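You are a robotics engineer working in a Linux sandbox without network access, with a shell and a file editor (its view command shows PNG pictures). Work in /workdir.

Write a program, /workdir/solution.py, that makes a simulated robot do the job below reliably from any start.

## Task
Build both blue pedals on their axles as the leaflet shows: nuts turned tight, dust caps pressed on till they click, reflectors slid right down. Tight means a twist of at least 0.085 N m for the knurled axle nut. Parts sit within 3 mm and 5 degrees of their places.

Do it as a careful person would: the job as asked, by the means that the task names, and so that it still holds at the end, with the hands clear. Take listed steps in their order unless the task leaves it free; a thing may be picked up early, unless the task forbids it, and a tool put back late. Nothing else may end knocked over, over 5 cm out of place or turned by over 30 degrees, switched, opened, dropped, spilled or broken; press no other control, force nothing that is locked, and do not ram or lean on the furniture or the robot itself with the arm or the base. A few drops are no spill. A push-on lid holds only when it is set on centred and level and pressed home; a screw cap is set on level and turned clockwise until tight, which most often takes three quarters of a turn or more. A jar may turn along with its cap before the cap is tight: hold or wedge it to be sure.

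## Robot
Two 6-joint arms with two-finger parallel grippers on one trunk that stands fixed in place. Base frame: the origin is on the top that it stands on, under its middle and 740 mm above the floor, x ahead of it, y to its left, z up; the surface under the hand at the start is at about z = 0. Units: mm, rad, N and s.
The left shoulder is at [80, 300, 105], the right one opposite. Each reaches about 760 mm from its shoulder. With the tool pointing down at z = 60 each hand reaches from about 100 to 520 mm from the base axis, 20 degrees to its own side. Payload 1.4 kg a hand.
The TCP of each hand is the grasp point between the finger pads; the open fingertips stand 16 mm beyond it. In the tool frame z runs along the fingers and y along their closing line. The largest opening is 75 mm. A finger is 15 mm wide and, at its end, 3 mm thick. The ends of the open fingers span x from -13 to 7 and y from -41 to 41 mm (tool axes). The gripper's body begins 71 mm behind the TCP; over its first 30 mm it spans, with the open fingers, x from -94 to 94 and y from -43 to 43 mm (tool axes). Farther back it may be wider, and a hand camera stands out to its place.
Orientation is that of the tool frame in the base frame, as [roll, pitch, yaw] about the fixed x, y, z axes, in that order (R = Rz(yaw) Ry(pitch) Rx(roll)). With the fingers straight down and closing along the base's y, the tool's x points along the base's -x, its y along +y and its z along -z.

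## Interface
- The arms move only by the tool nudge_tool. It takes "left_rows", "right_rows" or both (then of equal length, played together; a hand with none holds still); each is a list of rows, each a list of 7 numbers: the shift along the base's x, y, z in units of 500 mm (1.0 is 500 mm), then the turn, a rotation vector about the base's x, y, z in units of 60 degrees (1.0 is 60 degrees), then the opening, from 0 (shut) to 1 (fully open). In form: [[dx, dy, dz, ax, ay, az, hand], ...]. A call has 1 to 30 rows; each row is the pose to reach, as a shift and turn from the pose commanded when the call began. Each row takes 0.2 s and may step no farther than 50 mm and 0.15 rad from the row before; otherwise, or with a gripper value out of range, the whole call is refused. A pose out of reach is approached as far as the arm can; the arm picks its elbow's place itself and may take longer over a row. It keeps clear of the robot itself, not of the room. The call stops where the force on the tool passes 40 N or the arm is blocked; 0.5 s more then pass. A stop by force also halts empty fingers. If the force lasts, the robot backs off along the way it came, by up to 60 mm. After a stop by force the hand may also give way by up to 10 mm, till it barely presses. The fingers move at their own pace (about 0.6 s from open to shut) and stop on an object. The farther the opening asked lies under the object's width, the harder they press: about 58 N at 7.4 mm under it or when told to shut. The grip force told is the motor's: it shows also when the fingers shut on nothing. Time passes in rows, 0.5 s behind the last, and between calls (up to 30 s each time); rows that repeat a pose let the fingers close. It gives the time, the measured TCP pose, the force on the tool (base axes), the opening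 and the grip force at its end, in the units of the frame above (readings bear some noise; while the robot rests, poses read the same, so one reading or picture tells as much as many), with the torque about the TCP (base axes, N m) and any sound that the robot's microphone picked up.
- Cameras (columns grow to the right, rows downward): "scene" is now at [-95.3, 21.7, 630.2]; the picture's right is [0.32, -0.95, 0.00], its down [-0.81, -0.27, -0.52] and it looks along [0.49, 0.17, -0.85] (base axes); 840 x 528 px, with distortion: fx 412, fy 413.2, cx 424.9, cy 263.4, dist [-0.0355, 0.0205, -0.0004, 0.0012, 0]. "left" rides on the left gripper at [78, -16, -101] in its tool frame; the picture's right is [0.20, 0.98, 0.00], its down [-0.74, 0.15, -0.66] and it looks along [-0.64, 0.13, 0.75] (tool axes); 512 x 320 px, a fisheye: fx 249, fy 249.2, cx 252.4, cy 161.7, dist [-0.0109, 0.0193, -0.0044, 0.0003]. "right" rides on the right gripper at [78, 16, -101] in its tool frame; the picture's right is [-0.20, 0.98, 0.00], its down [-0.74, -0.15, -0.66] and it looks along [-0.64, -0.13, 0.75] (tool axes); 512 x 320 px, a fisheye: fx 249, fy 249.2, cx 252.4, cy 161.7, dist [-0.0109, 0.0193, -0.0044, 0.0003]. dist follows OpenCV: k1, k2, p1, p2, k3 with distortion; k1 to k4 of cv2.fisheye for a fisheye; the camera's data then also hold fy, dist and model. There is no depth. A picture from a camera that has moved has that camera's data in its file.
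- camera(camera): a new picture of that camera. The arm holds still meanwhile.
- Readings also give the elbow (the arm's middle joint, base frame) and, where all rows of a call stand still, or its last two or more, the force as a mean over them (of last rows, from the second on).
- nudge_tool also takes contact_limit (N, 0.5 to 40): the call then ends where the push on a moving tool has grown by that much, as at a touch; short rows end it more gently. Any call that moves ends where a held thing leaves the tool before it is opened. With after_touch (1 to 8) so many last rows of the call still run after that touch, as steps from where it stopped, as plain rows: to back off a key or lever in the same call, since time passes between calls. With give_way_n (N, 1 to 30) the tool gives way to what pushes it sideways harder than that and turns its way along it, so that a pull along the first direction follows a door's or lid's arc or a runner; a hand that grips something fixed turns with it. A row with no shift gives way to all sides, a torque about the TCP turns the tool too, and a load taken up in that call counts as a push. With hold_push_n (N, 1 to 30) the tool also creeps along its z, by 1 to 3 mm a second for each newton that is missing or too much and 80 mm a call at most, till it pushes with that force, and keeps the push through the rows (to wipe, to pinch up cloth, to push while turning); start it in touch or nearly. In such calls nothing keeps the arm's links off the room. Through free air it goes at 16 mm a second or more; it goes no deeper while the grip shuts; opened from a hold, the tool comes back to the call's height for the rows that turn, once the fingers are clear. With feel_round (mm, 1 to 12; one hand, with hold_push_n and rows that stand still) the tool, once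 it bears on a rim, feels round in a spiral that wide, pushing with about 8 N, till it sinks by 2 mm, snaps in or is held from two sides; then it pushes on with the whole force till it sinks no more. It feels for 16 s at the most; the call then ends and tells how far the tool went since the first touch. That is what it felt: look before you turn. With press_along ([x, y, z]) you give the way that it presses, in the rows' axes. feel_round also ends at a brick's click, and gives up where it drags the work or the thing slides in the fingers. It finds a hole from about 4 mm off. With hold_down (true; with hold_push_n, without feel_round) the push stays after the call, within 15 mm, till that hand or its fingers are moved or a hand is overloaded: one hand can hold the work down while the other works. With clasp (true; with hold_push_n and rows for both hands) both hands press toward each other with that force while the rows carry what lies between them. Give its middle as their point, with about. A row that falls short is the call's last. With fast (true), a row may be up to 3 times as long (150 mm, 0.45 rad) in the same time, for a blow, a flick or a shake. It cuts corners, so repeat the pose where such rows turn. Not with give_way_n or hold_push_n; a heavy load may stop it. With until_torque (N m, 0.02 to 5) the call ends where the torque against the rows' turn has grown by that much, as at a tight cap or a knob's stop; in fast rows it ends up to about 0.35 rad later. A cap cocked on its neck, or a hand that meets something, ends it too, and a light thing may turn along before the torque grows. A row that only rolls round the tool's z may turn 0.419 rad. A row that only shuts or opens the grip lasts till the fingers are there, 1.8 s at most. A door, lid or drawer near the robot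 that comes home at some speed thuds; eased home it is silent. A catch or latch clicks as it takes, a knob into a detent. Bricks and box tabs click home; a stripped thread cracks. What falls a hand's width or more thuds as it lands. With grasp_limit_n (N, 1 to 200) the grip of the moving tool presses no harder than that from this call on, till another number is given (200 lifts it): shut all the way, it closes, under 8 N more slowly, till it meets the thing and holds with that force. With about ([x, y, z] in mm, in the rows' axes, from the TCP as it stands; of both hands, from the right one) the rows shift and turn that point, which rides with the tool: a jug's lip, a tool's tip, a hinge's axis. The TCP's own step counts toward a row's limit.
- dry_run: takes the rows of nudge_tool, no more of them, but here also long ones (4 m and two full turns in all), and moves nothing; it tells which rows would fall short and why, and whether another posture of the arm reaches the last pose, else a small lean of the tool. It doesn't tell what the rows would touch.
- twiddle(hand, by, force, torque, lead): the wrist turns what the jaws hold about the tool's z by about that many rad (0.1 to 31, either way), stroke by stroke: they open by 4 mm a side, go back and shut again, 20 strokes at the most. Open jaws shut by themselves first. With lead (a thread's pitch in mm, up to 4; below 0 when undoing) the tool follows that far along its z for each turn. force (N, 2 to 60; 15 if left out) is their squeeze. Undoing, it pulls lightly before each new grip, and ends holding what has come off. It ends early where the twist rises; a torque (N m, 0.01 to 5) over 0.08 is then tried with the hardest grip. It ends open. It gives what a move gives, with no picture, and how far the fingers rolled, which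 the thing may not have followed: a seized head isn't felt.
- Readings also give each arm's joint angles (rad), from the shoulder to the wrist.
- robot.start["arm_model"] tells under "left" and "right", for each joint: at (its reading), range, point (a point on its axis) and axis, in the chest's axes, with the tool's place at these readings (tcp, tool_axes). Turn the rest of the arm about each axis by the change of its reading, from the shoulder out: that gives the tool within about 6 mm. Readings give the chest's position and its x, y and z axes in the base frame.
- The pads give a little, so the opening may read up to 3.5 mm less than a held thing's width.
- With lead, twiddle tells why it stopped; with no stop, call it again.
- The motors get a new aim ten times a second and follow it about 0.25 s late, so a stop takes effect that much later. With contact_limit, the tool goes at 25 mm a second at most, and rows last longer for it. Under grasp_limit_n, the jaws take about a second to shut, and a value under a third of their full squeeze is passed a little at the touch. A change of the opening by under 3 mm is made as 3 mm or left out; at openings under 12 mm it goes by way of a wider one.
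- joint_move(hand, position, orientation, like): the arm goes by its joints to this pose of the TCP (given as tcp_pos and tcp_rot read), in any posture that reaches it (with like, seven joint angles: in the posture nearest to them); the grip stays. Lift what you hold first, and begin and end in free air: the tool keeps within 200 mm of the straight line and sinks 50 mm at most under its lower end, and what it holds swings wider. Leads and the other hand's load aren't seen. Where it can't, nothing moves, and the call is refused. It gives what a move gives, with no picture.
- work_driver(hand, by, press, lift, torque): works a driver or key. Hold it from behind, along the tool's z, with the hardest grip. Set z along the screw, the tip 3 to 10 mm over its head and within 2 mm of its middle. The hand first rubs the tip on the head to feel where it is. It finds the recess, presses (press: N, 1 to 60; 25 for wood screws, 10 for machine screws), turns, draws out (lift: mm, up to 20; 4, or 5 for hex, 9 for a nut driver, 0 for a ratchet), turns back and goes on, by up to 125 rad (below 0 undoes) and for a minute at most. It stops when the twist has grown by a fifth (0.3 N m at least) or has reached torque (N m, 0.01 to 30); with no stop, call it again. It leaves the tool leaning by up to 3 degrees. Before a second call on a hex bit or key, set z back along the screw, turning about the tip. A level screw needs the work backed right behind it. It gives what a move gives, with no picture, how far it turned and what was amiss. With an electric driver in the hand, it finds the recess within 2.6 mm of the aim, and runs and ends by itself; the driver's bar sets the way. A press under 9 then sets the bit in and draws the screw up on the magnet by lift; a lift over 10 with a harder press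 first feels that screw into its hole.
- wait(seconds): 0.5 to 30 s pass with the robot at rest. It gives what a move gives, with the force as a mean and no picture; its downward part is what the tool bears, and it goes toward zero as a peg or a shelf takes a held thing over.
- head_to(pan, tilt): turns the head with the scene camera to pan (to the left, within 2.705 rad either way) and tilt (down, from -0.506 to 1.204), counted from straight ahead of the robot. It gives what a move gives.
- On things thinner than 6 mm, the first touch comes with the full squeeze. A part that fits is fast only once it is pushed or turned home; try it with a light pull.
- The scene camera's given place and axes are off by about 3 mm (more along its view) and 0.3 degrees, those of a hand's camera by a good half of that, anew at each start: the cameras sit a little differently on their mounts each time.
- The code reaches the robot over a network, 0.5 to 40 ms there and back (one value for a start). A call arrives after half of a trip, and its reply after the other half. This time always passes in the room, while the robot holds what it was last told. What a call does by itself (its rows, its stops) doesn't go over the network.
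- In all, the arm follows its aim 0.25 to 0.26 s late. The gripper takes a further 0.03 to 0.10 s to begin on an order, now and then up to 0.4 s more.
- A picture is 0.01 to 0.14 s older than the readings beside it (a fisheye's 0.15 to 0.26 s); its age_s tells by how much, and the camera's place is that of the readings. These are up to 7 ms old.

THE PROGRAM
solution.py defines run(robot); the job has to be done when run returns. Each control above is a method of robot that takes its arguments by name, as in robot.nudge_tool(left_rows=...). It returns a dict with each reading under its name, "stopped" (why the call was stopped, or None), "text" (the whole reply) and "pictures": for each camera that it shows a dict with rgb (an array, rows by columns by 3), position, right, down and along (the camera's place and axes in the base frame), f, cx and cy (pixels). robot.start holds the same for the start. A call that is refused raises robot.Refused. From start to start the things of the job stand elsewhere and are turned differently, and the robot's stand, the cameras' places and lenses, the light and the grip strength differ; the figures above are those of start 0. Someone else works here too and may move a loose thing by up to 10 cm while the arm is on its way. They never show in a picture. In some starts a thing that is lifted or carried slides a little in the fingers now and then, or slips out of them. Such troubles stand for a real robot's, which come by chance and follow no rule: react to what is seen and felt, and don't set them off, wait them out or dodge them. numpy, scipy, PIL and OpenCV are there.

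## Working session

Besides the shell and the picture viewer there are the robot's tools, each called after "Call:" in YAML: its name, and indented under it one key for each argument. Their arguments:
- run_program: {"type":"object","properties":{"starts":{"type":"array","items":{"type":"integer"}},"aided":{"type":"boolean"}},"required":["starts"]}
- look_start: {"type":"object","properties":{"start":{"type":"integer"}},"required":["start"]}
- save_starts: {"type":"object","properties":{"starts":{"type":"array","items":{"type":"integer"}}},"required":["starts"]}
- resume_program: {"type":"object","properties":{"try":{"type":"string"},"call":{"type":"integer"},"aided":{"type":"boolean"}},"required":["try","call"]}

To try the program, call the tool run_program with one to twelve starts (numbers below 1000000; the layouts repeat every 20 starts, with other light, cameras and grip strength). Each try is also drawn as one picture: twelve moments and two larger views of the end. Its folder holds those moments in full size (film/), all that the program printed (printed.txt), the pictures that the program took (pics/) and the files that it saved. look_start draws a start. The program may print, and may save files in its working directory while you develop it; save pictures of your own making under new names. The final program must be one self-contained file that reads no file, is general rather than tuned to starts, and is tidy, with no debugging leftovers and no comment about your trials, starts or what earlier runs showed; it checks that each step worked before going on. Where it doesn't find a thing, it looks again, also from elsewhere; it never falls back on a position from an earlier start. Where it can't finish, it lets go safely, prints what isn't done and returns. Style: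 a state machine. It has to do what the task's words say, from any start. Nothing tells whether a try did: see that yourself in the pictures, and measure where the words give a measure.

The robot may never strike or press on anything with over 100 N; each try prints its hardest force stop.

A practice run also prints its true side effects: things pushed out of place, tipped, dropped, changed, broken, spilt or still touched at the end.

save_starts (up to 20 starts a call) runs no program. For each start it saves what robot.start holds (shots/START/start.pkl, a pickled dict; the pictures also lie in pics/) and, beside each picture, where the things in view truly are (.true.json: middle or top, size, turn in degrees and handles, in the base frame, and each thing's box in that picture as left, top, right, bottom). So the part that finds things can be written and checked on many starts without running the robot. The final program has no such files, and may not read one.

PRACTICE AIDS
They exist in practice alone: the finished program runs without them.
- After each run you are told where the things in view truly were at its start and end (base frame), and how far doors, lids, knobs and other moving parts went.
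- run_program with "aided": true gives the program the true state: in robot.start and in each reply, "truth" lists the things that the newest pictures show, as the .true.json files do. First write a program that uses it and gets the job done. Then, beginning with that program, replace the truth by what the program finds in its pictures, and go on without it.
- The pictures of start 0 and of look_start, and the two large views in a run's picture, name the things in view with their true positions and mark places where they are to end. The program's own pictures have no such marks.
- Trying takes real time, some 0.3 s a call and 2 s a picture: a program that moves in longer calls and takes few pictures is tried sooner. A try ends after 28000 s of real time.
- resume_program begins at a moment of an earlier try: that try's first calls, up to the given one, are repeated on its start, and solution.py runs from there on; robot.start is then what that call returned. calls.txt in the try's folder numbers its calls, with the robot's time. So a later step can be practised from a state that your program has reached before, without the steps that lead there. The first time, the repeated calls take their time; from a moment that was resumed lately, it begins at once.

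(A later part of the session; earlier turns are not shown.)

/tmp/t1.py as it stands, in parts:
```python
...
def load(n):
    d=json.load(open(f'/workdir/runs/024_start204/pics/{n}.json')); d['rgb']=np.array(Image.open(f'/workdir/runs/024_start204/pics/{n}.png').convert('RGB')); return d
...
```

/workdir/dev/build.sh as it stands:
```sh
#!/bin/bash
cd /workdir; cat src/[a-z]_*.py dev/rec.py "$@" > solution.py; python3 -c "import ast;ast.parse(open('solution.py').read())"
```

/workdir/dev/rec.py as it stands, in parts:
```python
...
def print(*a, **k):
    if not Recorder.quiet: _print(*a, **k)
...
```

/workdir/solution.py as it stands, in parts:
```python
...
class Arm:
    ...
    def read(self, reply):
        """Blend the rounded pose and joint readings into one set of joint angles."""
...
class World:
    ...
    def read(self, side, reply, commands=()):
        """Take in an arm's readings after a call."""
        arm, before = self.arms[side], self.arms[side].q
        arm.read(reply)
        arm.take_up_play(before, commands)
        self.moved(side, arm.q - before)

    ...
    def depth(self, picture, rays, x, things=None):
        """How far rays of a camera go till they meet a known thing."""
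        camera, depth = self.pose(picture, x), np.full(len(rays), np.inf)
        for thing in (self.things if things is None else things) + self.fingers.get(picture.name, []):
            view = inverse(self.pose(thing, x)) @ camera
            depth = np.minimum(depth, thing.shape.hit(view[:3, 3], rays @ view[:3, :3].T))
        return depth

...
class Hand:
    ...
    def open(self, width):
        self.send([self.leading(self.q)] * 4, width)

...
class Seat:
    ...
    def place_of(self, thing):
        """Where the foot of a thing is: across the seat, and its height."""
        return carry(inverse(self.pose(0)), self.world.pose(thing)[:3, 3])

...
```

```bash
cd /workdir && cat dev/lib.py dev/snap.py; ls /tmp/snaps* 2>/dev/null | head; ls runs/030_start212; grep -n "reflector" -A14 runs/030_start212/notes.txt | sed -n 1,70p
```

```text
import pickle,sys,time,glob,json,os
for f in sorted(glob.glob('/workdir/src/[a-z]_*.py')): exec(compile(open(f).read(),f,'exec'))
sys.path.insert(0,'/workdir/dev'); from sheet import sheet
np.set_printoptions(precision=2, suppress=True, linewidth=200)
rad=np.radians; deg=np.degrees
def overlay(w,pic,things,scale=2,crop=None,x=None):
    x=w.x if x is None else x
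    im=(255*np.clip(pic.rgb[:,:,::-1]/255,0,1)**.8).astype(np.uint8); o=np.zeros(2)
    if crop is not None:
        x0,y0,x1,y1=[int(v) for v in crop]; im=cv2.copyMakeBorder(im,200,200,200,200,0)[y0+200:y1+200,x0+200:x1+200]; o=np.array([x0,y0])
    im=cv2.resize(im,None,fx=scale,fy=scale,interpolation=cv2.INTER_CUBIC)
    E=w.edges(pic,things,x)
    if E.count:
        px,inw,_,_=w.linearised(pic,things,E,x,{}); off,pl=w.offsets(pic,E,px,inw,2.5)
        for p,d,s in zip(px,off,pl):
            c=(0,255,0) if abs(d)<.7 and s>.4 else (0,255,255) if s>.4 else (0,0,255)
            cv2.circle(im,tuple((((p-o+.5)*scale-.5)*16).astype(int).tolist()),14,c,-1,cv2.LINE_AA,4)
    return im
NAMES={'large red bearing':'red','small green bearing':'green','pedal body':'body','pedal reflector':'reflector','knurled axle nut':'nut','pedal dust cap':'cap'}
def truth(s):
    T={}
    for f in glob.glob(f'/workdir/shots/{s%20}/pics/000_*.true.json'):
        for t in json.load(open(f))['things']:
            if 'centre' in t: T[(NAMES.get(t['name'],t['name']),)+tuple(t['centre'])]=t.get('yaw',0)
    return [k+(v,) for k,v in T.items()]
def snaps(pattern):
    for f in sorted(glob.glob(f'/workdir/snaps/{pattern}.pkl')):
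        start,out=pickle.load(open(f,'rb'))
        for s in out: s['run']=os.path.basename(f)[:-4]; s['start']=start; s['kind']=s['things'][s['t']][0]; yield s
def restore(s):
    w=World(s['start']); T=[Thing(k) for k,b,c in s['things']]; ob=lambda k: T[k[1]] if isinstance(k,tuple) and k[0]=='T' else k
    for t,(k,b,c) in zip(T,s['things']): t.carrier=ob(c); t.base=b
    w.things=T; w.x=s['x'].copy(); w.covariance=np.float64(s['cov']); w.covariance+=np.diag(w.covariance.diagonal()*1e-5); w.blocks={ob(k):v for k,v in s['blocks'].items()}; w.table_colours=dict(s['colours']); w.clutter=np.float32(s['clutter'])
    for side,(q,p,wd) in s['arms'].items(): a=w.arms[side]; a.q,a.play,a.width=q,p,wd
    return w,w.picture(s['name'],s['data']),T[s['t']]
"""snap.py RUN...: replays runs with their own program; saves the world just before each seek, and the grip by geometry"""
import sys,pickle,os,numpy as np
class End(BaseException): pass
def dump(run):
    g={}; exec(compile(open(f'/workdir/runs/{run}/solution.py').read(),'solution.py','exec'),g); g['print']=lambda *a,**k:None
    os.environ['N']=run.split('start')[1]
    out=[]; grip={}; state=['']
    class Replay:
        Refused=ValueError
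        def __init__(s): s.log=pickle.load(open(f'/workdir/runs/{run}/log.pkl','rb')); s.start=s.log[0][2]; s.i=0
        def seen(s,*a): pass
        def __getattr__(s,n):
            def f(**k):
                s.i+=1
                if s.i>=len(s.log) or s.log[s.i][0]!=n: raise End()
                return s.log[s.i][2]
            return f
    r=Replay(); W=g['World']; seek=W.seek; take=g['Hand'].take; note=g['note']
    def mynote(*a):
        if a[0]=='==': state[0]=a[1]
    g['note']=mynote
    def mytake(h,t,*a):
        take(h,t,*a); grip[t]=(r.i,h.own.copy())
    def myseek(w,pic,t,*a,**k):
        ix=lambda o: ('T',w.things.index(o)) if isinstance(o,g['Thing']) and o in w.things else None if isinstance(o,g['Thing']) else o
        if t in w.things: out.append(dict(call=r.i,state=state[0],x=w.x.copy(),cov=w.covariance.copy(),blocks={ix(k):v for k,v in w.blocks.items()},things=[(u.kind,u.base if ix(u.carrier) or u.carrier is None else w.pose(u.carrier)@u.base,ix(u.carrier)) for u in w.things],
            arms={s:(a.q.copy(),a.play.copy(),a.width) for s,a in w.arms.items()},colours=dict(w.table_colours),name=pic.name,data=r.log[r.i][2]['pictures'][pic.name],truth=r.log[r.i][2].get('truth',[]),
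            t=w.things.index(t),grip=grip.get(t) if isinstance(t.carrier,str) else None,clutter=np.float16(w.clutter) if pic.name=='scene' else 0))
        return seek(w,pic,t,*a,**k)
    W.seek=myseek; g['Hand'].take=mytake
    try: g['run'](r)
    except End: pass
    os.makedirs('/workdir/snaps',exist_ok=True); pickle.dump((r.start,out),open(f'/workdir/snaps/{run}.pkl','wb')); print(run,len(out),'of',r.i,len(r.log))
for run in sys.argv[1:]: dump(run)
calls.txt
film
film.png
log.pkl
notes.txt
pics
printed.txt
solution.py
289:#881 == approach reflector left cost 1.8 lean 12 -90 -90 from [262.6  75.6   5. ]
290:#883    seek reflector seen 0.79/0.80 at [262.6  75.6   5. ] moved [0. 0. 0.] [-0.  0.  0.] 
291:#888    seek reflector seen 0.62/0.65 at [262.6  75.6   5. ] moved [ 0. -0.  0.] [-0. -0.  0.] 
292-#888 == grasp 
293-#889    glide to z 52.1 miss [-0.  -0.1  0.9] F [0.1, -0.5, 2.3] w 20.7
294:#891    take reflector 0.66 at [262.6  76.1   5. ] moved [-0.   0.5  0. ] w 6.1 56.0 
295:#893    seek reflector seen 0.75/0.76 at [261.8  76.6  37.8] moved [0. 0. 0.] [0. 0. 0.] 
296-#893 == bring 
297:#895    seek reflector seen 0.70/0.70 at [388.2 164.1 114.8] moved [0. 0. 0.] [0. 0. 0.] 
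298-#895 == align 
299:#898    seek reflector seen 0.61/0.64 at [389.  164.5 105.3] moved [0. 0. 0.] [0. 0. 0.] 
300-#898 == insert 
301-#899    glide to z 141.7 miss [0.  0.2 1.2] F [5.2, -1.4, 2.4] w 6.1
302-#900    glide to z 121.7 miss [0.3 0.2 0.8] F [5.1, -2.5, 2.1] w 6.1
303-#900 == release 
304-#900    open [0.01, 0.07, 0.0] grip 56.2 6.1
305-#902 == check 
306:#903    seek reflector seen 0.82/0.82 at [388.7 164.3  48.9] moved [ 0.  -0.1 -0.1] [ 0.1  0.  -0.6] 
307:#909 == approach reflector left cost 1.9 lean 12 -90 -90 from [262.5  39.6   5. ]
308:#911    seek reflector seen 0.75/0.79 at [262.5  39.6   5. ] moved [0. 0. 0.] [-0.  0.  0.] 
309:#913    seek reflector seen 0.71/0.74 at [262.5  39.6   5. ] moved [-0.  0. -0.] [-0. -0.  0.] 
310-#913 == grasp 
311-#914    glide to z 52.1 miss [ 0.4 -0.2  0.5] F [-0.5, -1.1, 1.9] w 21.1
312:#916    take reflector 0.61 at [262.3  39.1   5. ] moved [-0.1 -0.5 -0. ] w 6.1 55.9 
313:#918    seek reflector seen 0.71/0.71 at [261.7  40.   37.5] moved [0. 0. 0.] [0. 0. 0.] 
314-#918 == bring 
315:#920    seek reflector seen 0.83/0.86 at [386.7  91.8 118.7] moved [0. 0. 0.] [0. 0. 0.] 
316-#920 == align 
317:#926    seek reflector seen 0.70/0.73 at [386.7  90.7 104.4] moved [0. 0. 0.] [0. 0. 0.] 
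318:#931    seek reflector seen 0.80/0.83 at [386.4  88.7 105.6] moved [0. 0. 0.] [0. 0. 0.] 
319:#936    seek reflector seen 0.73/0.75 at [387.1  90.9 104.8] moved [0. 0. 0.] [0. 0. 0.] 
320:#941    seek reflector seen 0.69/0.73 at [386.7  90.3 105.6] moved [0. 0. 0.] [0. 0. 0.] 
321-#941 == insert 
322-#942    glide to z 141.6 miss [-0.1  0.2  1.3] F [5.7, -3.1, 2.0] w 6.1
323-#943    glide to z 121.6 miss [0.2 0.3 1.5] F [6.1, -3.7, 1.1] w 6.1
324-#943 == release 
325-#943    open [0.03, 0.07, -0.04] grip 56.3 6.1
326-#945 == check 
327:#946    seek reflector seen 0.76/0.75 at [386.6  90.5  48.8] moved [-0.1  0.4 -0.2] [-0.4 -0.1  0.3] 
328:#950 == approach reflector left cost 2.0 lean 18 -90 -90 from [262.7 111.5   5. ]
329:#952    seek reflector seen 0.81/0.81 at [262.7 111.5   5.1] moved [ 0. -0.  0.] [-0.  0.  0.] 
330:#955    seek reflector seen 0.73/0.74 at [262.7 111.5   5.1] moved [ 0. -0.  0.] [-0. -0.  0.] 
331-#955 == grasp 
332-#956    glide to z 52.4 miss [ 0.2 -0.   1.7] F [0.1, -0.1, 2.8] w 21.1
333-#957    glide to z 51.4 miss [ 0.6 -0.4  1.7] F [-0.5, 0.1, 1.7] w 21.1
334:#959    take reflector 0.44 at [262.7 111.1   5.1] moved [-0.  -0.4  0. ] w 6.1 56.4 
335:#961    seek reflector seen 0.86/0.87 at [262.5 111.4  37.2] moved [0. 0. 0.] [0. 0. 0.] 
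336-#961 == bring 
337:#963    seek reflector seen 0.67/0.67 at [387.3  23.7 113.7] moved [0. 0. 0.] [0. 0. 0.] 
338-#963 == align 
339:#972    seek reflector seen 0.66/0.65 at [387.   24.4 104.8] moved [0. 0. 0.] [0. 0. 0.] 
340-#972 == insert 
341-#973    glide to z 141.9 miss [-0.1  0.1  2.9] F [6.5, -3.9, 2.9] w 6.1
342-#974    glide to z 121.9 miss [0.1 0.2 2. ] F [6.2, -4.8, 2.1] w 6.1
343-#974 == release 
344-#974    open [0.06, 0.05, 0.01] grip 56.1 6.1
345-#976 == check 
346:#977    seek reflector seen 0.90/0.90 at [387.1  23.9  48.9] moved [-0.  -0.1 -0.2] [ 0.1 -0.   0.2] 
347:#981 == approach reflector right cost 2.2 lean 18 -90 -90 from [262.3   3.6   5. ]
348:#984    seek reflector seen 0.77/0.85 at [262.3   3.6   5. ] moved [-0. -0.  0.] [-0.  0. -0.] 
349:#988    seek reflector seen 0.75/0.86 at [262.1   3.1   5. ] moved [-0.2 -0.4 -0. ] [ 0.  -0.  -0.4] 
350-#988 == grasp 
351-#989    glide to z 52.4 miss [0.1 0.2 1.3] F [0.5, 0.0, 1.3] w 20.7
352:#991    take reflector 0.60 at [262.2   2.8   5.1] moved [ 0.1 -0.4  0.1] w 6.1 56.1 
353:#993    seek reflector seen 0.70/0.70 at [262.1   2.8  39.2] moved [0. 0. 0.] [0. 0. 0.] 
354-#993 == bring 
355:#995    seek reflector seen 0.76/0.76 at [388.6 -49.  115.8] moved [0. 0. 0.] [0. 0. 0.] 
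356-#995 == align 
357:#1002    seek reflector seen 0.77/0.75 at [387.5 -51.4 105.3] moved [0. 0. 0.] [0. 0. 0.] 
358:#1006    seek reflector seen 0.77/0.77 at [387.1 -50.5 105.3] moved [0. 0. 0.] [0. 0. 0.] 
```

```bash
cd /workdir && cat > dev/shadow.py <<'E'
"""shadow.py RUN...: replays runs with their own program, and keeps shadow estimates with other shapes from the first seated cap on"""
import sys,pickle,os,numpy as np
class End(BaseException): pass
def go(run):
    g={}; exec(compile(open(f'/workdir/runs/{run}/solution.py').read(),'solution.py','exec'),g); g['print']=lambda *a,**k:None
    class Replay:
        Refused=ValueError
        def __init__(s): s.log=pickle.load(open(f'/workdir/runs/{run}/log.pkl','rb')); s.start=s.log[0][2]; s.i=0
        def seen(s,*a): pass
        def __getattr__(s,n):
            def f(**k):
                s.i+=1
                if s.i>=len(s.log) or s.log[s.i][0]!=n: raise End()
                return s.log[s.i][2]
            return f
    W=g['World']; cap=g['SHAPES']['cap']; own=cap.outlines
    variants={'wood':[(cap.solids,'wood',-1)],'both':[(cap.solids,'wood',-1),(cap.solids,'blue',-1)],'none':[]}
    S={}; depth=[0]
    def wrap(name):
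        f=getattr(W,name)
        def h(w,*a,**k):
            if depth[0] or not S: return f(w,*a,**k)
            depth[0]+=1
            main=(w.x,w.covariance,dict(w.blocks),list(w.things))
            for v in S:
                w.x,w.covariance=S[v]; w.blocks=dict(main[2]); w.things=list(main[3]); cap.outlines=variants[v]
                f(w,*a,**k); S[v]=(w.x,w.covariance)
            w.x,w.covariance,w.blocks,w.things=main; cap.outlines=own
            r=f(w,*a,**k); depth[0]-=1; return r
        setattr(W,name,h)
    for n in 'forget loosen moved drop observe seek'.split(): wrap(n)
    J=g['Job']; ins=J.insert; app=J.approach
    def approach(j):
        if j.move.thing.kind=='cap' and not S:
            for v in variants:
                if [o[1] for o in variants[v]]!=[o[1] for o in own]: S[v]=(j.world.x.copy(),j.world.covariance.copy())
        return app(j)
    def insert(j):
        if S:
            w=j.world; main=w.x; base=j.move.seat.place_of(j.move.thing); o=[]
            for v in S:
                w.x=S[v][0]; o.append('%s %s'%(v,np.round(j.move.seat.place_of(j.move.thing)-base,2)))
            w.x=main; np.set_printoptions(precision=2)
            print(run,r.i,j.move.thing.kind,j.hand.side,'last %.0f'%np.degrees(j.move.last),np.round(base,2),*o,flush=True)
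        return ins(j)
    J.insert=insert; J.approach=approach
    r=Replay()
    try: g['run'](r)
    except End: print('diverged',r.i)
for run in sys.argv[1:]: go(run)
E
export OMP_NUM_THREADS=1 OPENBLAS_NUM_THREADS=1
(timeout 560 python3 dev/shadow.py 030_start212 030_start214 030_start216 > /tmp/s1.txt 2>&1 &) ; timeout 560 python3 dev/shadow.py 030_start213 030_start215 030_start217 > /tmp/s2.txt 2>&1; sleep 5; cat /tmp/s1.txt /tmp/s2.txt
```

```text
030_start212 834 cap right last -45 [ -0.08  -0.26 136.48] both [-0. -0. -0.] none [-0.1  0.1 -0.1]
030_start212 864 cap left last -120 [ -0.16  -0.48 135.47] both [-0.01 -0.01 -0.02] none [-0.09 -0.13 -0.37]
030_start212 898 reflector left last -90 [  0.05  -0.29 105.29] both [-0.01  0.01  0.02] none [ 0.   -0.04 -0.07]
030_start212 941 reflector left last -90 [  0.22  -0.03 105.63] both [ 0.02 -0.04 -0.06] none [ 0.02 -0.04 -0.09]
030_start212 972 reflector left last -90 [  0.43   0.09 104.78] both [-0.   -0.02 -0.04] none [-0.    0.02 -0.02]
030_start212 1006 reflector right last -90 [  0.11   0.35 105.27] both [-0.   -0.02 -0.02] none [ 0.   -0.04 -0.06]
030_start214 1134 cap left last -135 [  0.26  -0.1  134.85] both [ 0. -0.  0.] none [ 0.3  0.3 -0.1]
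030_start214 1213 cap right last -45 [ -0.38   0.2  135.57] both [ 0.   -0.01 -0.04] none [ 0.18 -0.09  0.01]
030_start214 1287 reflector right last -90 [  0.47  -0.23 104.17] both [-0.01 -0.02 -0.01] none [0.03 0.02 0.01]
030_start214 1341 reflector right last -90 [ -0.29   0.05 105.45] both [ 0.01 -0.02 -0.04] none [-0.01  0.    0.  ]
030_start214 1385 reflector left last -90 [  0.09   0.35 105.46] both [-0.  0.  0.] none [-0.    0.04  0.06]
030_start214 1412 reflector left last -90 [ -0.44  -0.08 105.41] both [-0.   -0.01 -0.02] none [-0.02  0.01  0.02]
030_start216 994 cap left last -120 [  0.29   0.35 134.65] both [-0. -0.  0.] none [-0.1 -0.1 -0.1]
030_start216 1046 cap right last -45 [  0.45  -0.02 136.8 ] both [ 0.01  0.   -0.02] none [ 0.08 -0.09 -0.12]
030_start216 1101 reflector left last -90 [ -0.36   0.02 104.85] both [0.01 0.01 0.02] none [-0.02 -0.02 -0.07]
030_start216 1130 reflector left last -90 [ -0.23   0.03 104.6 ] both [-0.   -0.04 -0.06] none [ 0.03 -0.05 -0.05]
030_start216 1160 reflector left last -90 [  0.   -0.1 105.6] both [-0.03 -0.04 -0.1 ] none [-0.01  0.05  0.02]
030_start216 1198 reflector right last -90 [ -0.22   0.02 105.09] both [ 0.01 -0.05 -0.07] none [-0.05 -0.    0.01]
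030_start213 1113 cap left last -120 [  0.28  -0.31 134.23] both [0. 0. 0.] none [-0.1 -0.2 -0.1]
030_start213 1141 cap right last -45 [ -0.03   0.08 134.63] both [-0.   -0.01 -0.  ] none [ 0.07 -0.04  0.03]
030_start213 1213 reflector left last -90 [ -0.25   0.13 105.08] both [0.   0.01 0.03] none [-0.02  0.01  0.  ]
030_start213 1278 reflector left last -90 [  0.14   0.33 106.09] both [ 0.   -0.04 -0.08] none [-0.01 -0.08 -0.11]
030_start213 1340 reflector left last -90 [  0.21   0.11 105.54] both [-0.01 -0.03 -0.06] none [-0.04  0.03 -0.01]
030_start213 1384 reflector right last -90 [ -0.06  -0.1  105.58] both [ 0.   -0.04 -0.05] none [-0.03 -0.05 -0.03]
030_start215 724 cap left last -120 [ -0.62   0.62 135.43] both [-0.  0. -0.] none [ 0.1  0.1 -0.2]
030_start215 795 cap right last -45 [ -0.18   0.23 135.69] both [0. 0. 0.] none [-0.09  0.17 -0.17]
030_start215 838 reflector left last -90 [  0.03  -0.19 106.16] both [0.01 0.02 0.03] none [-0.   -0.01 -0.01]
030_start215 864 reflector left last -90 [ -0.42   0.12 106.53] both [ 0.   -0.04 -0.04] none [-0.04 -0.02 -0.  ]
030_start215 898 reflector left last -90 [ -0.47   0.07 104.9 ] both [ 0.2  -0.15 -0.84] none [ 0.16  0.6  -0.08]
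030_start215 938 reflector right last -90 [ -0.18  -0.57 105.77] both [-0.   -0.01  0.01] none [ 0.03 -0.    0.  ]
030_start217 778 cap left last -120 [  0.18   0.13 135.48] both [0. 0. 0.] none [-0.1 -0.  -0.1]
030_start217 822 cap right last -60 [  0.    -0.23 134.19] both [-0.01 -0.01 -0.  ] none [-0.1   0.42 -0.01]
030_start217 869 reflector left last -90 [  0.39   0.13 105.21] both [0.01 0.01 0.04] none [-0.03  0.01 -0.01]
030_start217 906 reflector right last -90 [ -0.46  -0.03 104.05] both [-0. -0.  0.] none [-0.   -0.01 -0.05]
030_start217 934 reflector left last -90 [  0.05   0.45 104.29] both [ 0.02 -0.04 -0.05] none [-0.01  0.    0.  ]
030_start217 976 reflector right last -90 [ -0.32   0.39 105.34] both [-0.01 -0.02 -0.03] none [0. 0. 0.]
```

```bash
cd /workdir && dev/build.sh && tail -3 solution.py
```

```text
    finally:
        if type(robot).__name__ not in ('Replay', 'Dry'):
            pickle.dump(r.log, open('log.pkl', 'wb')); open('notes.txt', 'w').write('\n'.join(r.notes) + '\n'); print('real %.0f s, cpu %.0f s' % (time.time() - t0, time.process_time() - c0))
```

Call:
run_program:
  starts: [224,227,228,231,234]
  aided: true

```text
start 224: the program ran to its end; ended at 1738 s after 986 calls; force stops 0; side effects: none; picture: runs/032_start224/film.png
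truly, at the start (base frame, mm): large red bearing middle [262.0, 185.0, 17.0], turned -94.0 degrees; pedal body middle [459.0, 126.0, 39.0], turned -91.0 degrees; small green bearing middle [266.0, 240.0, 17.0], turned -94.0 degrees; pedal reflector middle [258.0, 129.0, 37.0], turned -94.0 degrees; pedal reflector middle [255.0, 93.0, 37.0], turned -94.0 degrees; large red bearing middle [246.0, -35.0, 17.0], turned -94.0 degrees; pedal body middle [310.0, -183.0, 39.0], turned 77.0 degrees; small green bearing middle [242.0, -89.0, 17.0], turned -94.0 degrees; pedal reflector middle [253.0, 57.0, 37.0], turned -94.0 degrees; pedal reflector middle [250.0, 21.0, 37.0], turned -94.0 degrees; knurled axle nut middle [315.0, 5.0, 6.0], turned -155.0 degrees; pedal dust cap middle [444.0, 216.0, 11.0], turned 120.0 degrees; knurled axle nut middle [427.0, -99.0, 6.0], turned -74.0 degrees; pedal dust cap middle [402.0, -182.0, 11.0], turned -11.0 degrees; arbor spacer middle [425.0, -300.0, 6.0], turned -90.0 degrees; arbor spacer middle [315.0, -400.0, 77.0], turned -90.0 degrees
truly, at the end (base frame, mm): pedal body middle [385.0, 130.0, 76.0], turned -91.0 degrees; pedal reflector middle [384.0, 93.0, 81.0], turned -91.0 degrees; pedal reflector middle [386.0, 167.0, 81.0], turned -93.0 degrees; pedal body middle [385.0, -10.0, 76.0], turned 89.0 degrees; pedal reflector middle [385.0, 27.0, 81.0], turned -91.0 degrees; pedal reflector middle [385.0, -47.0, 81.0], turned -91.0 degrees; pedal dust cap middle [385.0, 130.0, 126.0], turned 90.0 degrees; pedal dust cap middle [385.0, -10.0, 126.0], turned 20.0 degrees; arbor spacer middle [315.0, -400.0, 77.0], turned -90.0 degrees; steel wire wheel middle [315.0, -400.0, 65.0], turned -90.0 degrees; stripping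 disc middle [425.0, -380.0, 7.0], turned -90.0 degrees; brass wheel middle [275.0, -280.0, 6.0], turned -90.0 degrees; folded grey shorts middle [356.0, 510.0, 24.0], turned -89.0 degrees; arbor flange middle [425.0, -460.0, 5.0], turned -90.0 degrees; arbor spacer middle [425.0, -300.0, 6.0], turned -90.0 degrees; folded grey shorts middle [362.0, 516.0, 8.0], turned -91.0 degrees
insert: the reflector catches at a height of 99 mm
Both pedals are built.
real 2164 s, cpu 112 s

start 227: the program ran to its end; ended at 2799 s after 1549 calls; force stops 0; side effects: none; picture: runs/032_start227/film.png
truly, at the start (base frame, mm): large red bearing middle [260.0, 165.0, 17.0], turned -92.0 degrees; pedal body middle [297.0, 309.0, 39.0], turned 172.0 degrees; small green bearing middle [263.0, 220.0, 17.0], turned -92.0 degrees; pedal reflector middle [258.0, 109.0, 37.0], turned -92.0 degrees; pedal reflector middle [256.0, 73.0, 37.0], turned -92.0 degrees; large red bearing middle [251.0, -55.0, 17.0], turned -92.0 degrees; pedal body middle [126.0, -37.0, 39.0], turned 31.0 degrees; small green bearing middle [248.0, -110.0, 17.0], turned -92.0 degrees; pedal reflector middle [255.0, 37.0, 37.0], turned -92.0 degrees; pedal reflector middle [253.0, 1.0, 37.0], turned -92.0 degrees; knurled axle nut middle [418.0, 235.0, 6.0], turned -111.0 degrees; pedal dust cap middle [432.0, 278.0, 11.0], turned 13.0 degrees; knurled axle nut middle [390.0, -173.0, 6.0], turned -178.0 degrees; pedal dust cap middle [346.0, -248.0, 11.0], turned -48.0 degrees; arbor spacer middle [425.0, -300.0, 6.0], turned -90.0 degrees; arbor spacer middle [315.0, -400.0, 77.0], turned -90.0 degrees
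truly, at the end (base frame, mm): pedal body middle [385.0, -10.0, 76.0], turned 89.0 degrees; pedal reflector middle [384.0, 94.0, 81.0], turned -92.0 degrees; pedal reflector middle [386.0, 167.0, 81.0], turned -92.0 degrees; pedal body middle [385.0, 130.0, 76.0], turned 88.0 degrees; pedal reflector middle [386.0, 27.0, 81.0], turned -91.0 degrees; pedal reflector middle [384.0, -47.0, 81.0], turned -92.0 degrees; pedal dust cap middle [385.0, 130.0, 126.0], turned -17.0 degrees; pedal dust cap middle [385.0, -10.0, 126.0], turned -18.0 degrees; arbor spacer middle [315.0, -400.0, 77.0], turned -90.0 degrees; steel wire wheel middle [315.0, -400.0, 65.0], turned -90.0 degrees; folded grey shorts middle [356.0, 510.0, 24.0], turned -89.0 degrees; stripping disc middle [425.0, -380.0, 7.0], turned -90.0 degrees; brass wheel middle [275.0, -280.0, 6.0], turned -90.0 degrees; arbor flange middle [425.0, -460.0, 5.0], turned -90.0 degrees; folded grey shorts middle [362.0, 516.0, 8.0], turned -91.0 degrees; arbor spacer middle [425.0, -300.0, 6.0], turned -90.0 degrees
insert: the reflector catches at a height of 99 mm
insert: the reflector catches at a height of 99 mm
insert: the reflector catches at a height of 99 mm
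insert: the reflector catches at a height of 99 mm
insert: the reflector catches at a height of 99 mm
insert: the reflector catches at a height of 99 mm
insert: the reflector catches at a height of 99 mm
insert: the reflector catches at a height of 99 mm
Both pedals are built.
real 3248 s, cpu 139 s

start 228: the program ran to its end; ended at 1882 s after 1172 calls; force stops 0; side effects: none; picture: runs/032_start228/film.png
truly, at the start (base frame, mm): large red bearing middle [243.0, 135.0, 17.0], turned -94.0 degrees; pedal body middle [414.0, 300.0, 39.0], turned -17.0 degrees; small green bearing middle [247.0, 190.0, 17.0], turned -94.0 degrees; pedal reflector middle [238.0, 80.0, 37.0], turned -94.0 degrees; pedal reflector middle [236.0, 44.0, 37.0], turned -94.0 degrees; large red bearing middle [226.0, -84.0, 17.0], turned -94.0 degrees; pedal body middle [476.0, -3.0, 39.0], turned 76.0 degrees; small green bearing middle [221.0, -139.0, 17.0], turned -94.0 degrees; pedal reflector middle [233.0, 8.0, 37.0], turned -94.0 degrees; pedal reflector middle [230.0, -28.0, 37.0], turned -94.0 degrees; knurled axle nut middle [310.0, 168.0, 6.0], turned 152.0 degrees; pedal dust cap middle [224.0, 258.0, 11.0], turned -106.0 degrees; knurled axle nut middle [334.0, -105.0, 6.0], turned 29.0 degrees; pedal dust cap middle [385.0, -162.0, 11.0], turned 117.0 degrees; arbor spacer middle [425.0, -300.0, 6.0], turned -90.0 degrees; arbor spacer middle [315.0, -400.0, 77.0], turned -90.0 degrees
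truly, at the end (base frame, mm): pedal body middle [385.0, -10.0, 76.0], turned -90.0 degrees; pedal reflector middle [384.0, 93.0, 81.0], turned -90.0 degrees; pedal reflector middle [386.0, 167.0, 81.0], turned -91.0 degrees; pedal body middle [385.0, 130.0, 76.0], turned 88.0 degrees; pedal reflector middle [384.0, 27.0, 81.0], turned -90.0 degrees; pedal reflector middle [386.0, -47.0, 81.0], turned -88.0 degrees; pedal dust cap middle [385.0, 130.0, 126.0], turned -166.0 degrees; pedal dust cap middle [385.0, -10.0, 126.0], turned 132.0 degrees; arbor spacer middle [315.0, -400.0, 77.0], turned -90.0 degrees; steel wire wheel middle [315.0, -400.0, 65.0], turned -90.0 degrees; folded grey shorts middle [356.0, 510.0, 24.0], turned -89.0 degrees; stripping disc middle [425.0, -380.0, 7.0], turned -90.0 degrees; brass wheel middle [275.0, -280.0, 6.0], turned -90.0 degrees; arbor flange middle [425.0, -460.0, 5.0], turned -90.0 degrees; folded grey shorts middle [362.0, 516.0, 8.0], turned -91.0 degrees; arbor spacer middle [425.0, -300.0, 6.0], turned -90.0 degrees
approach: the nut is not where it was
Both pedals are built.
real 2233 s, cpu 110 s

start 231: the program ran to its end; ended at 1907 s after 1565 calls; force stops 0; side effects: none; picture: runs/032_start231/film.png
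truly, at the start (base frame, mm): large red bearing middle [170.0, 31.0, 17.0], turned -90.0 degrees; pedal body middle [397.0, 156.0, 39.0], turned 141.0 degrees; small green bearing middle [170.0, 86.0, 17.0], turned -90.0 degrees; pedal reflector middle [170.0, -25.0, 37.0], turned -90.0 degrees; pedal reflector middle [169.0, -61.0, 37.0], turned -90.0 degrees; large red bearing middle [169.0, -189.0, 17.0], turned -90.0 degrees; pedal body middle [430.0, -193.0, 39.0], turned 107.0 degrees; small green bearing middle [168.0, -244.0, 17.0], turned -90.0 degrees; pedal reflector middle [169.0, -97.0, 37.0], turned -90.0 degrees; pedal reflector middle [169.0, -133.0, 37.0], turned -90.0 degrees; knurled axle nut middle [235.0, 78.0, 6.0], turned -49.0 degrees; pedal dust cap middle [254.0, 165.0, 11.0], turned -165.0 degrees; knurled axle nut middle [260.0, -176.0, 6.0], turned 147.0 degrees; pedal dust cap middle [327.0, -272.0, 11.0], turned -169.0 degrees; arbor spacer middle [375.0, -400.0, 6.0], turned -90.0 degrees; folded grey shorts middle [306.0, 410.0, 24.0], turned -89.0 degrees
truly, at the end (base frame, mm): pedal body middle [335.0, 30.0, 76.0], turned 88.0 degrees; pedal reflector middle [336.0, 67.0, 81.0], turned -92.0 degrees; pedal reflector middle [334.0, -7.0, 81.0], turned -93.0 degrees; pedal body middle [335.0, -110.0, 76.0], turned 89.0 degrees; pedal reflector middle [334.0, -147.0, 81.0], turned -91.0 degrees; pedal reflector middle [336.0, -73.0, 81.0], turned -91.0 degrees; pedal dust cap middle [335.0, 30.0, 126.0], turned 180.0 degrees; pedal dust cap middle [335.0, -110.0, 126.0], turned -139.0 degrees; arbor spacer middle [265.0, -500.0, 77.0], turned -90.0 degrees; steel wire wheel middle [265.0, -500.0, 65.0], turned -90.0 degrees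; folded grey shorts middle [306.0, 410.0, 24.0], turned -89.0 degrees; folded grey shorts middle [312.0, 416.0, 8.0], turned -91.0 degrees; arbor spacer middle [375.0, -400.0, 6.0], turned -90.0 degrees; brass wheel middle [225.0, -380.0, 6.0], turned -90.0 degrees; stripping disc middle [375.0, -480.0, 7.0], turned -90.0 degrees; arbor flange middle [375.0, -560.0, 5.0], turned -90.0 degrees
grasp: the arm fell short
Both pedals are built.
real 2383 s, cpu 112 s

start 234: the program ran to its end; ended at 1675 s after 1342 calls; force stops 0; side effects: none; picture: runs/032_start234/film.png
truly, at the start (base frame, mm): large red bearing middle [180.0, 77.0, 17.0], turned -88.0 degrees; pedal body middle [319.0, 189.0, 39.0], turned -108.0 degrees; small green bearing middle [178.0, 131.0, 17.0], turned -88.0 degrees; pedal reflector middle [182.0, 21.0, 37.0], turned -88.0 degrees; pedal reflector middle [183.0, -15.0, 37.0], turned -88.0 degrees; large red bearing middle [188.0, -143.0, 17.0], turned -88.0 degrees; pedal body middle [406.0, -76.0, 39.0], turned -82.0 degrees; small green bearing middle [190.0, -198.0, 17.0], turned -88.0 degrees; pedal reflector middle [185.0, -51.0, 37.0], turned -88.0 degrees; pedal reflector middle [186.0, -87.0, 37.0], turned -88.0 degrees; knurled axle nut middle [255.0, 43.0, 6.0], turned 69.0 degrees; pedal dust cap middle [407.0, 222.0, 11.0], turned 159.0 degrees; knurled axle nut middle [251.0, -12.0, 6.0], turned 57.0 degrees; pedal dust cap middle [264.0, -183.0, 11.0], turned 179.0 degrees; arbor spacer middle [375.0, -350.0, 6.0], turned -90.0 degrees; stripping disc middle [375.0, -430.0, 7.0], turned -90.0 degrees
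truly, at the end (base frame, mm): pedal body middle [335.0, 80.0, 76.0], turned -91.0 degrees; pedal reflector middle [335.0, 117.0, 81.0], turned -90.0 degrees; pedal reflector middle [335.0, -23.0, 81.0], turned -91.0 degrees; pedal body middle [335.0, -60.0, 76.0], turned -91.0 degrees; pedal reflector middle [334.0, 42.0, 81.0], turned -90.0 degrees; pedal reflector middle [334.0, -97.0, 81.0], turned -91.0 degrees; pedal dust cap middle [335.0, 80.0, 126.0], turned 129.0 degrees; pedal dust cap middle [335.0, -60.0, 126.0], turned -166.0 degrees; arbor spacer middle [265.0, -450.0, 77.0], turned -90.0 degrees; steel wire wheel middle [265.0, -450.0, 65.0], turned -90.0 degrees; folded grey shorts middle [306.0, 460.0, 24.0], turned -89.0 degrees; stripping disc middle [375.0, -430.0, 7.0], turned -90.0 degrees; arbor spacer middle [375.0, -350.0, 6.0], turned -90.0 degrees; folded grey shorts middle [312.0, 466.0, 8.0], turned -91.0 degrees; brass wheel middle [225.0, -330.0, 6.0], turned -90.0 degrees; arbor flange middle [375.0, -510.0, 5.0], turned -90.0 degrees
Both pedals are built.
real 2107 s, cpu 107 s
```

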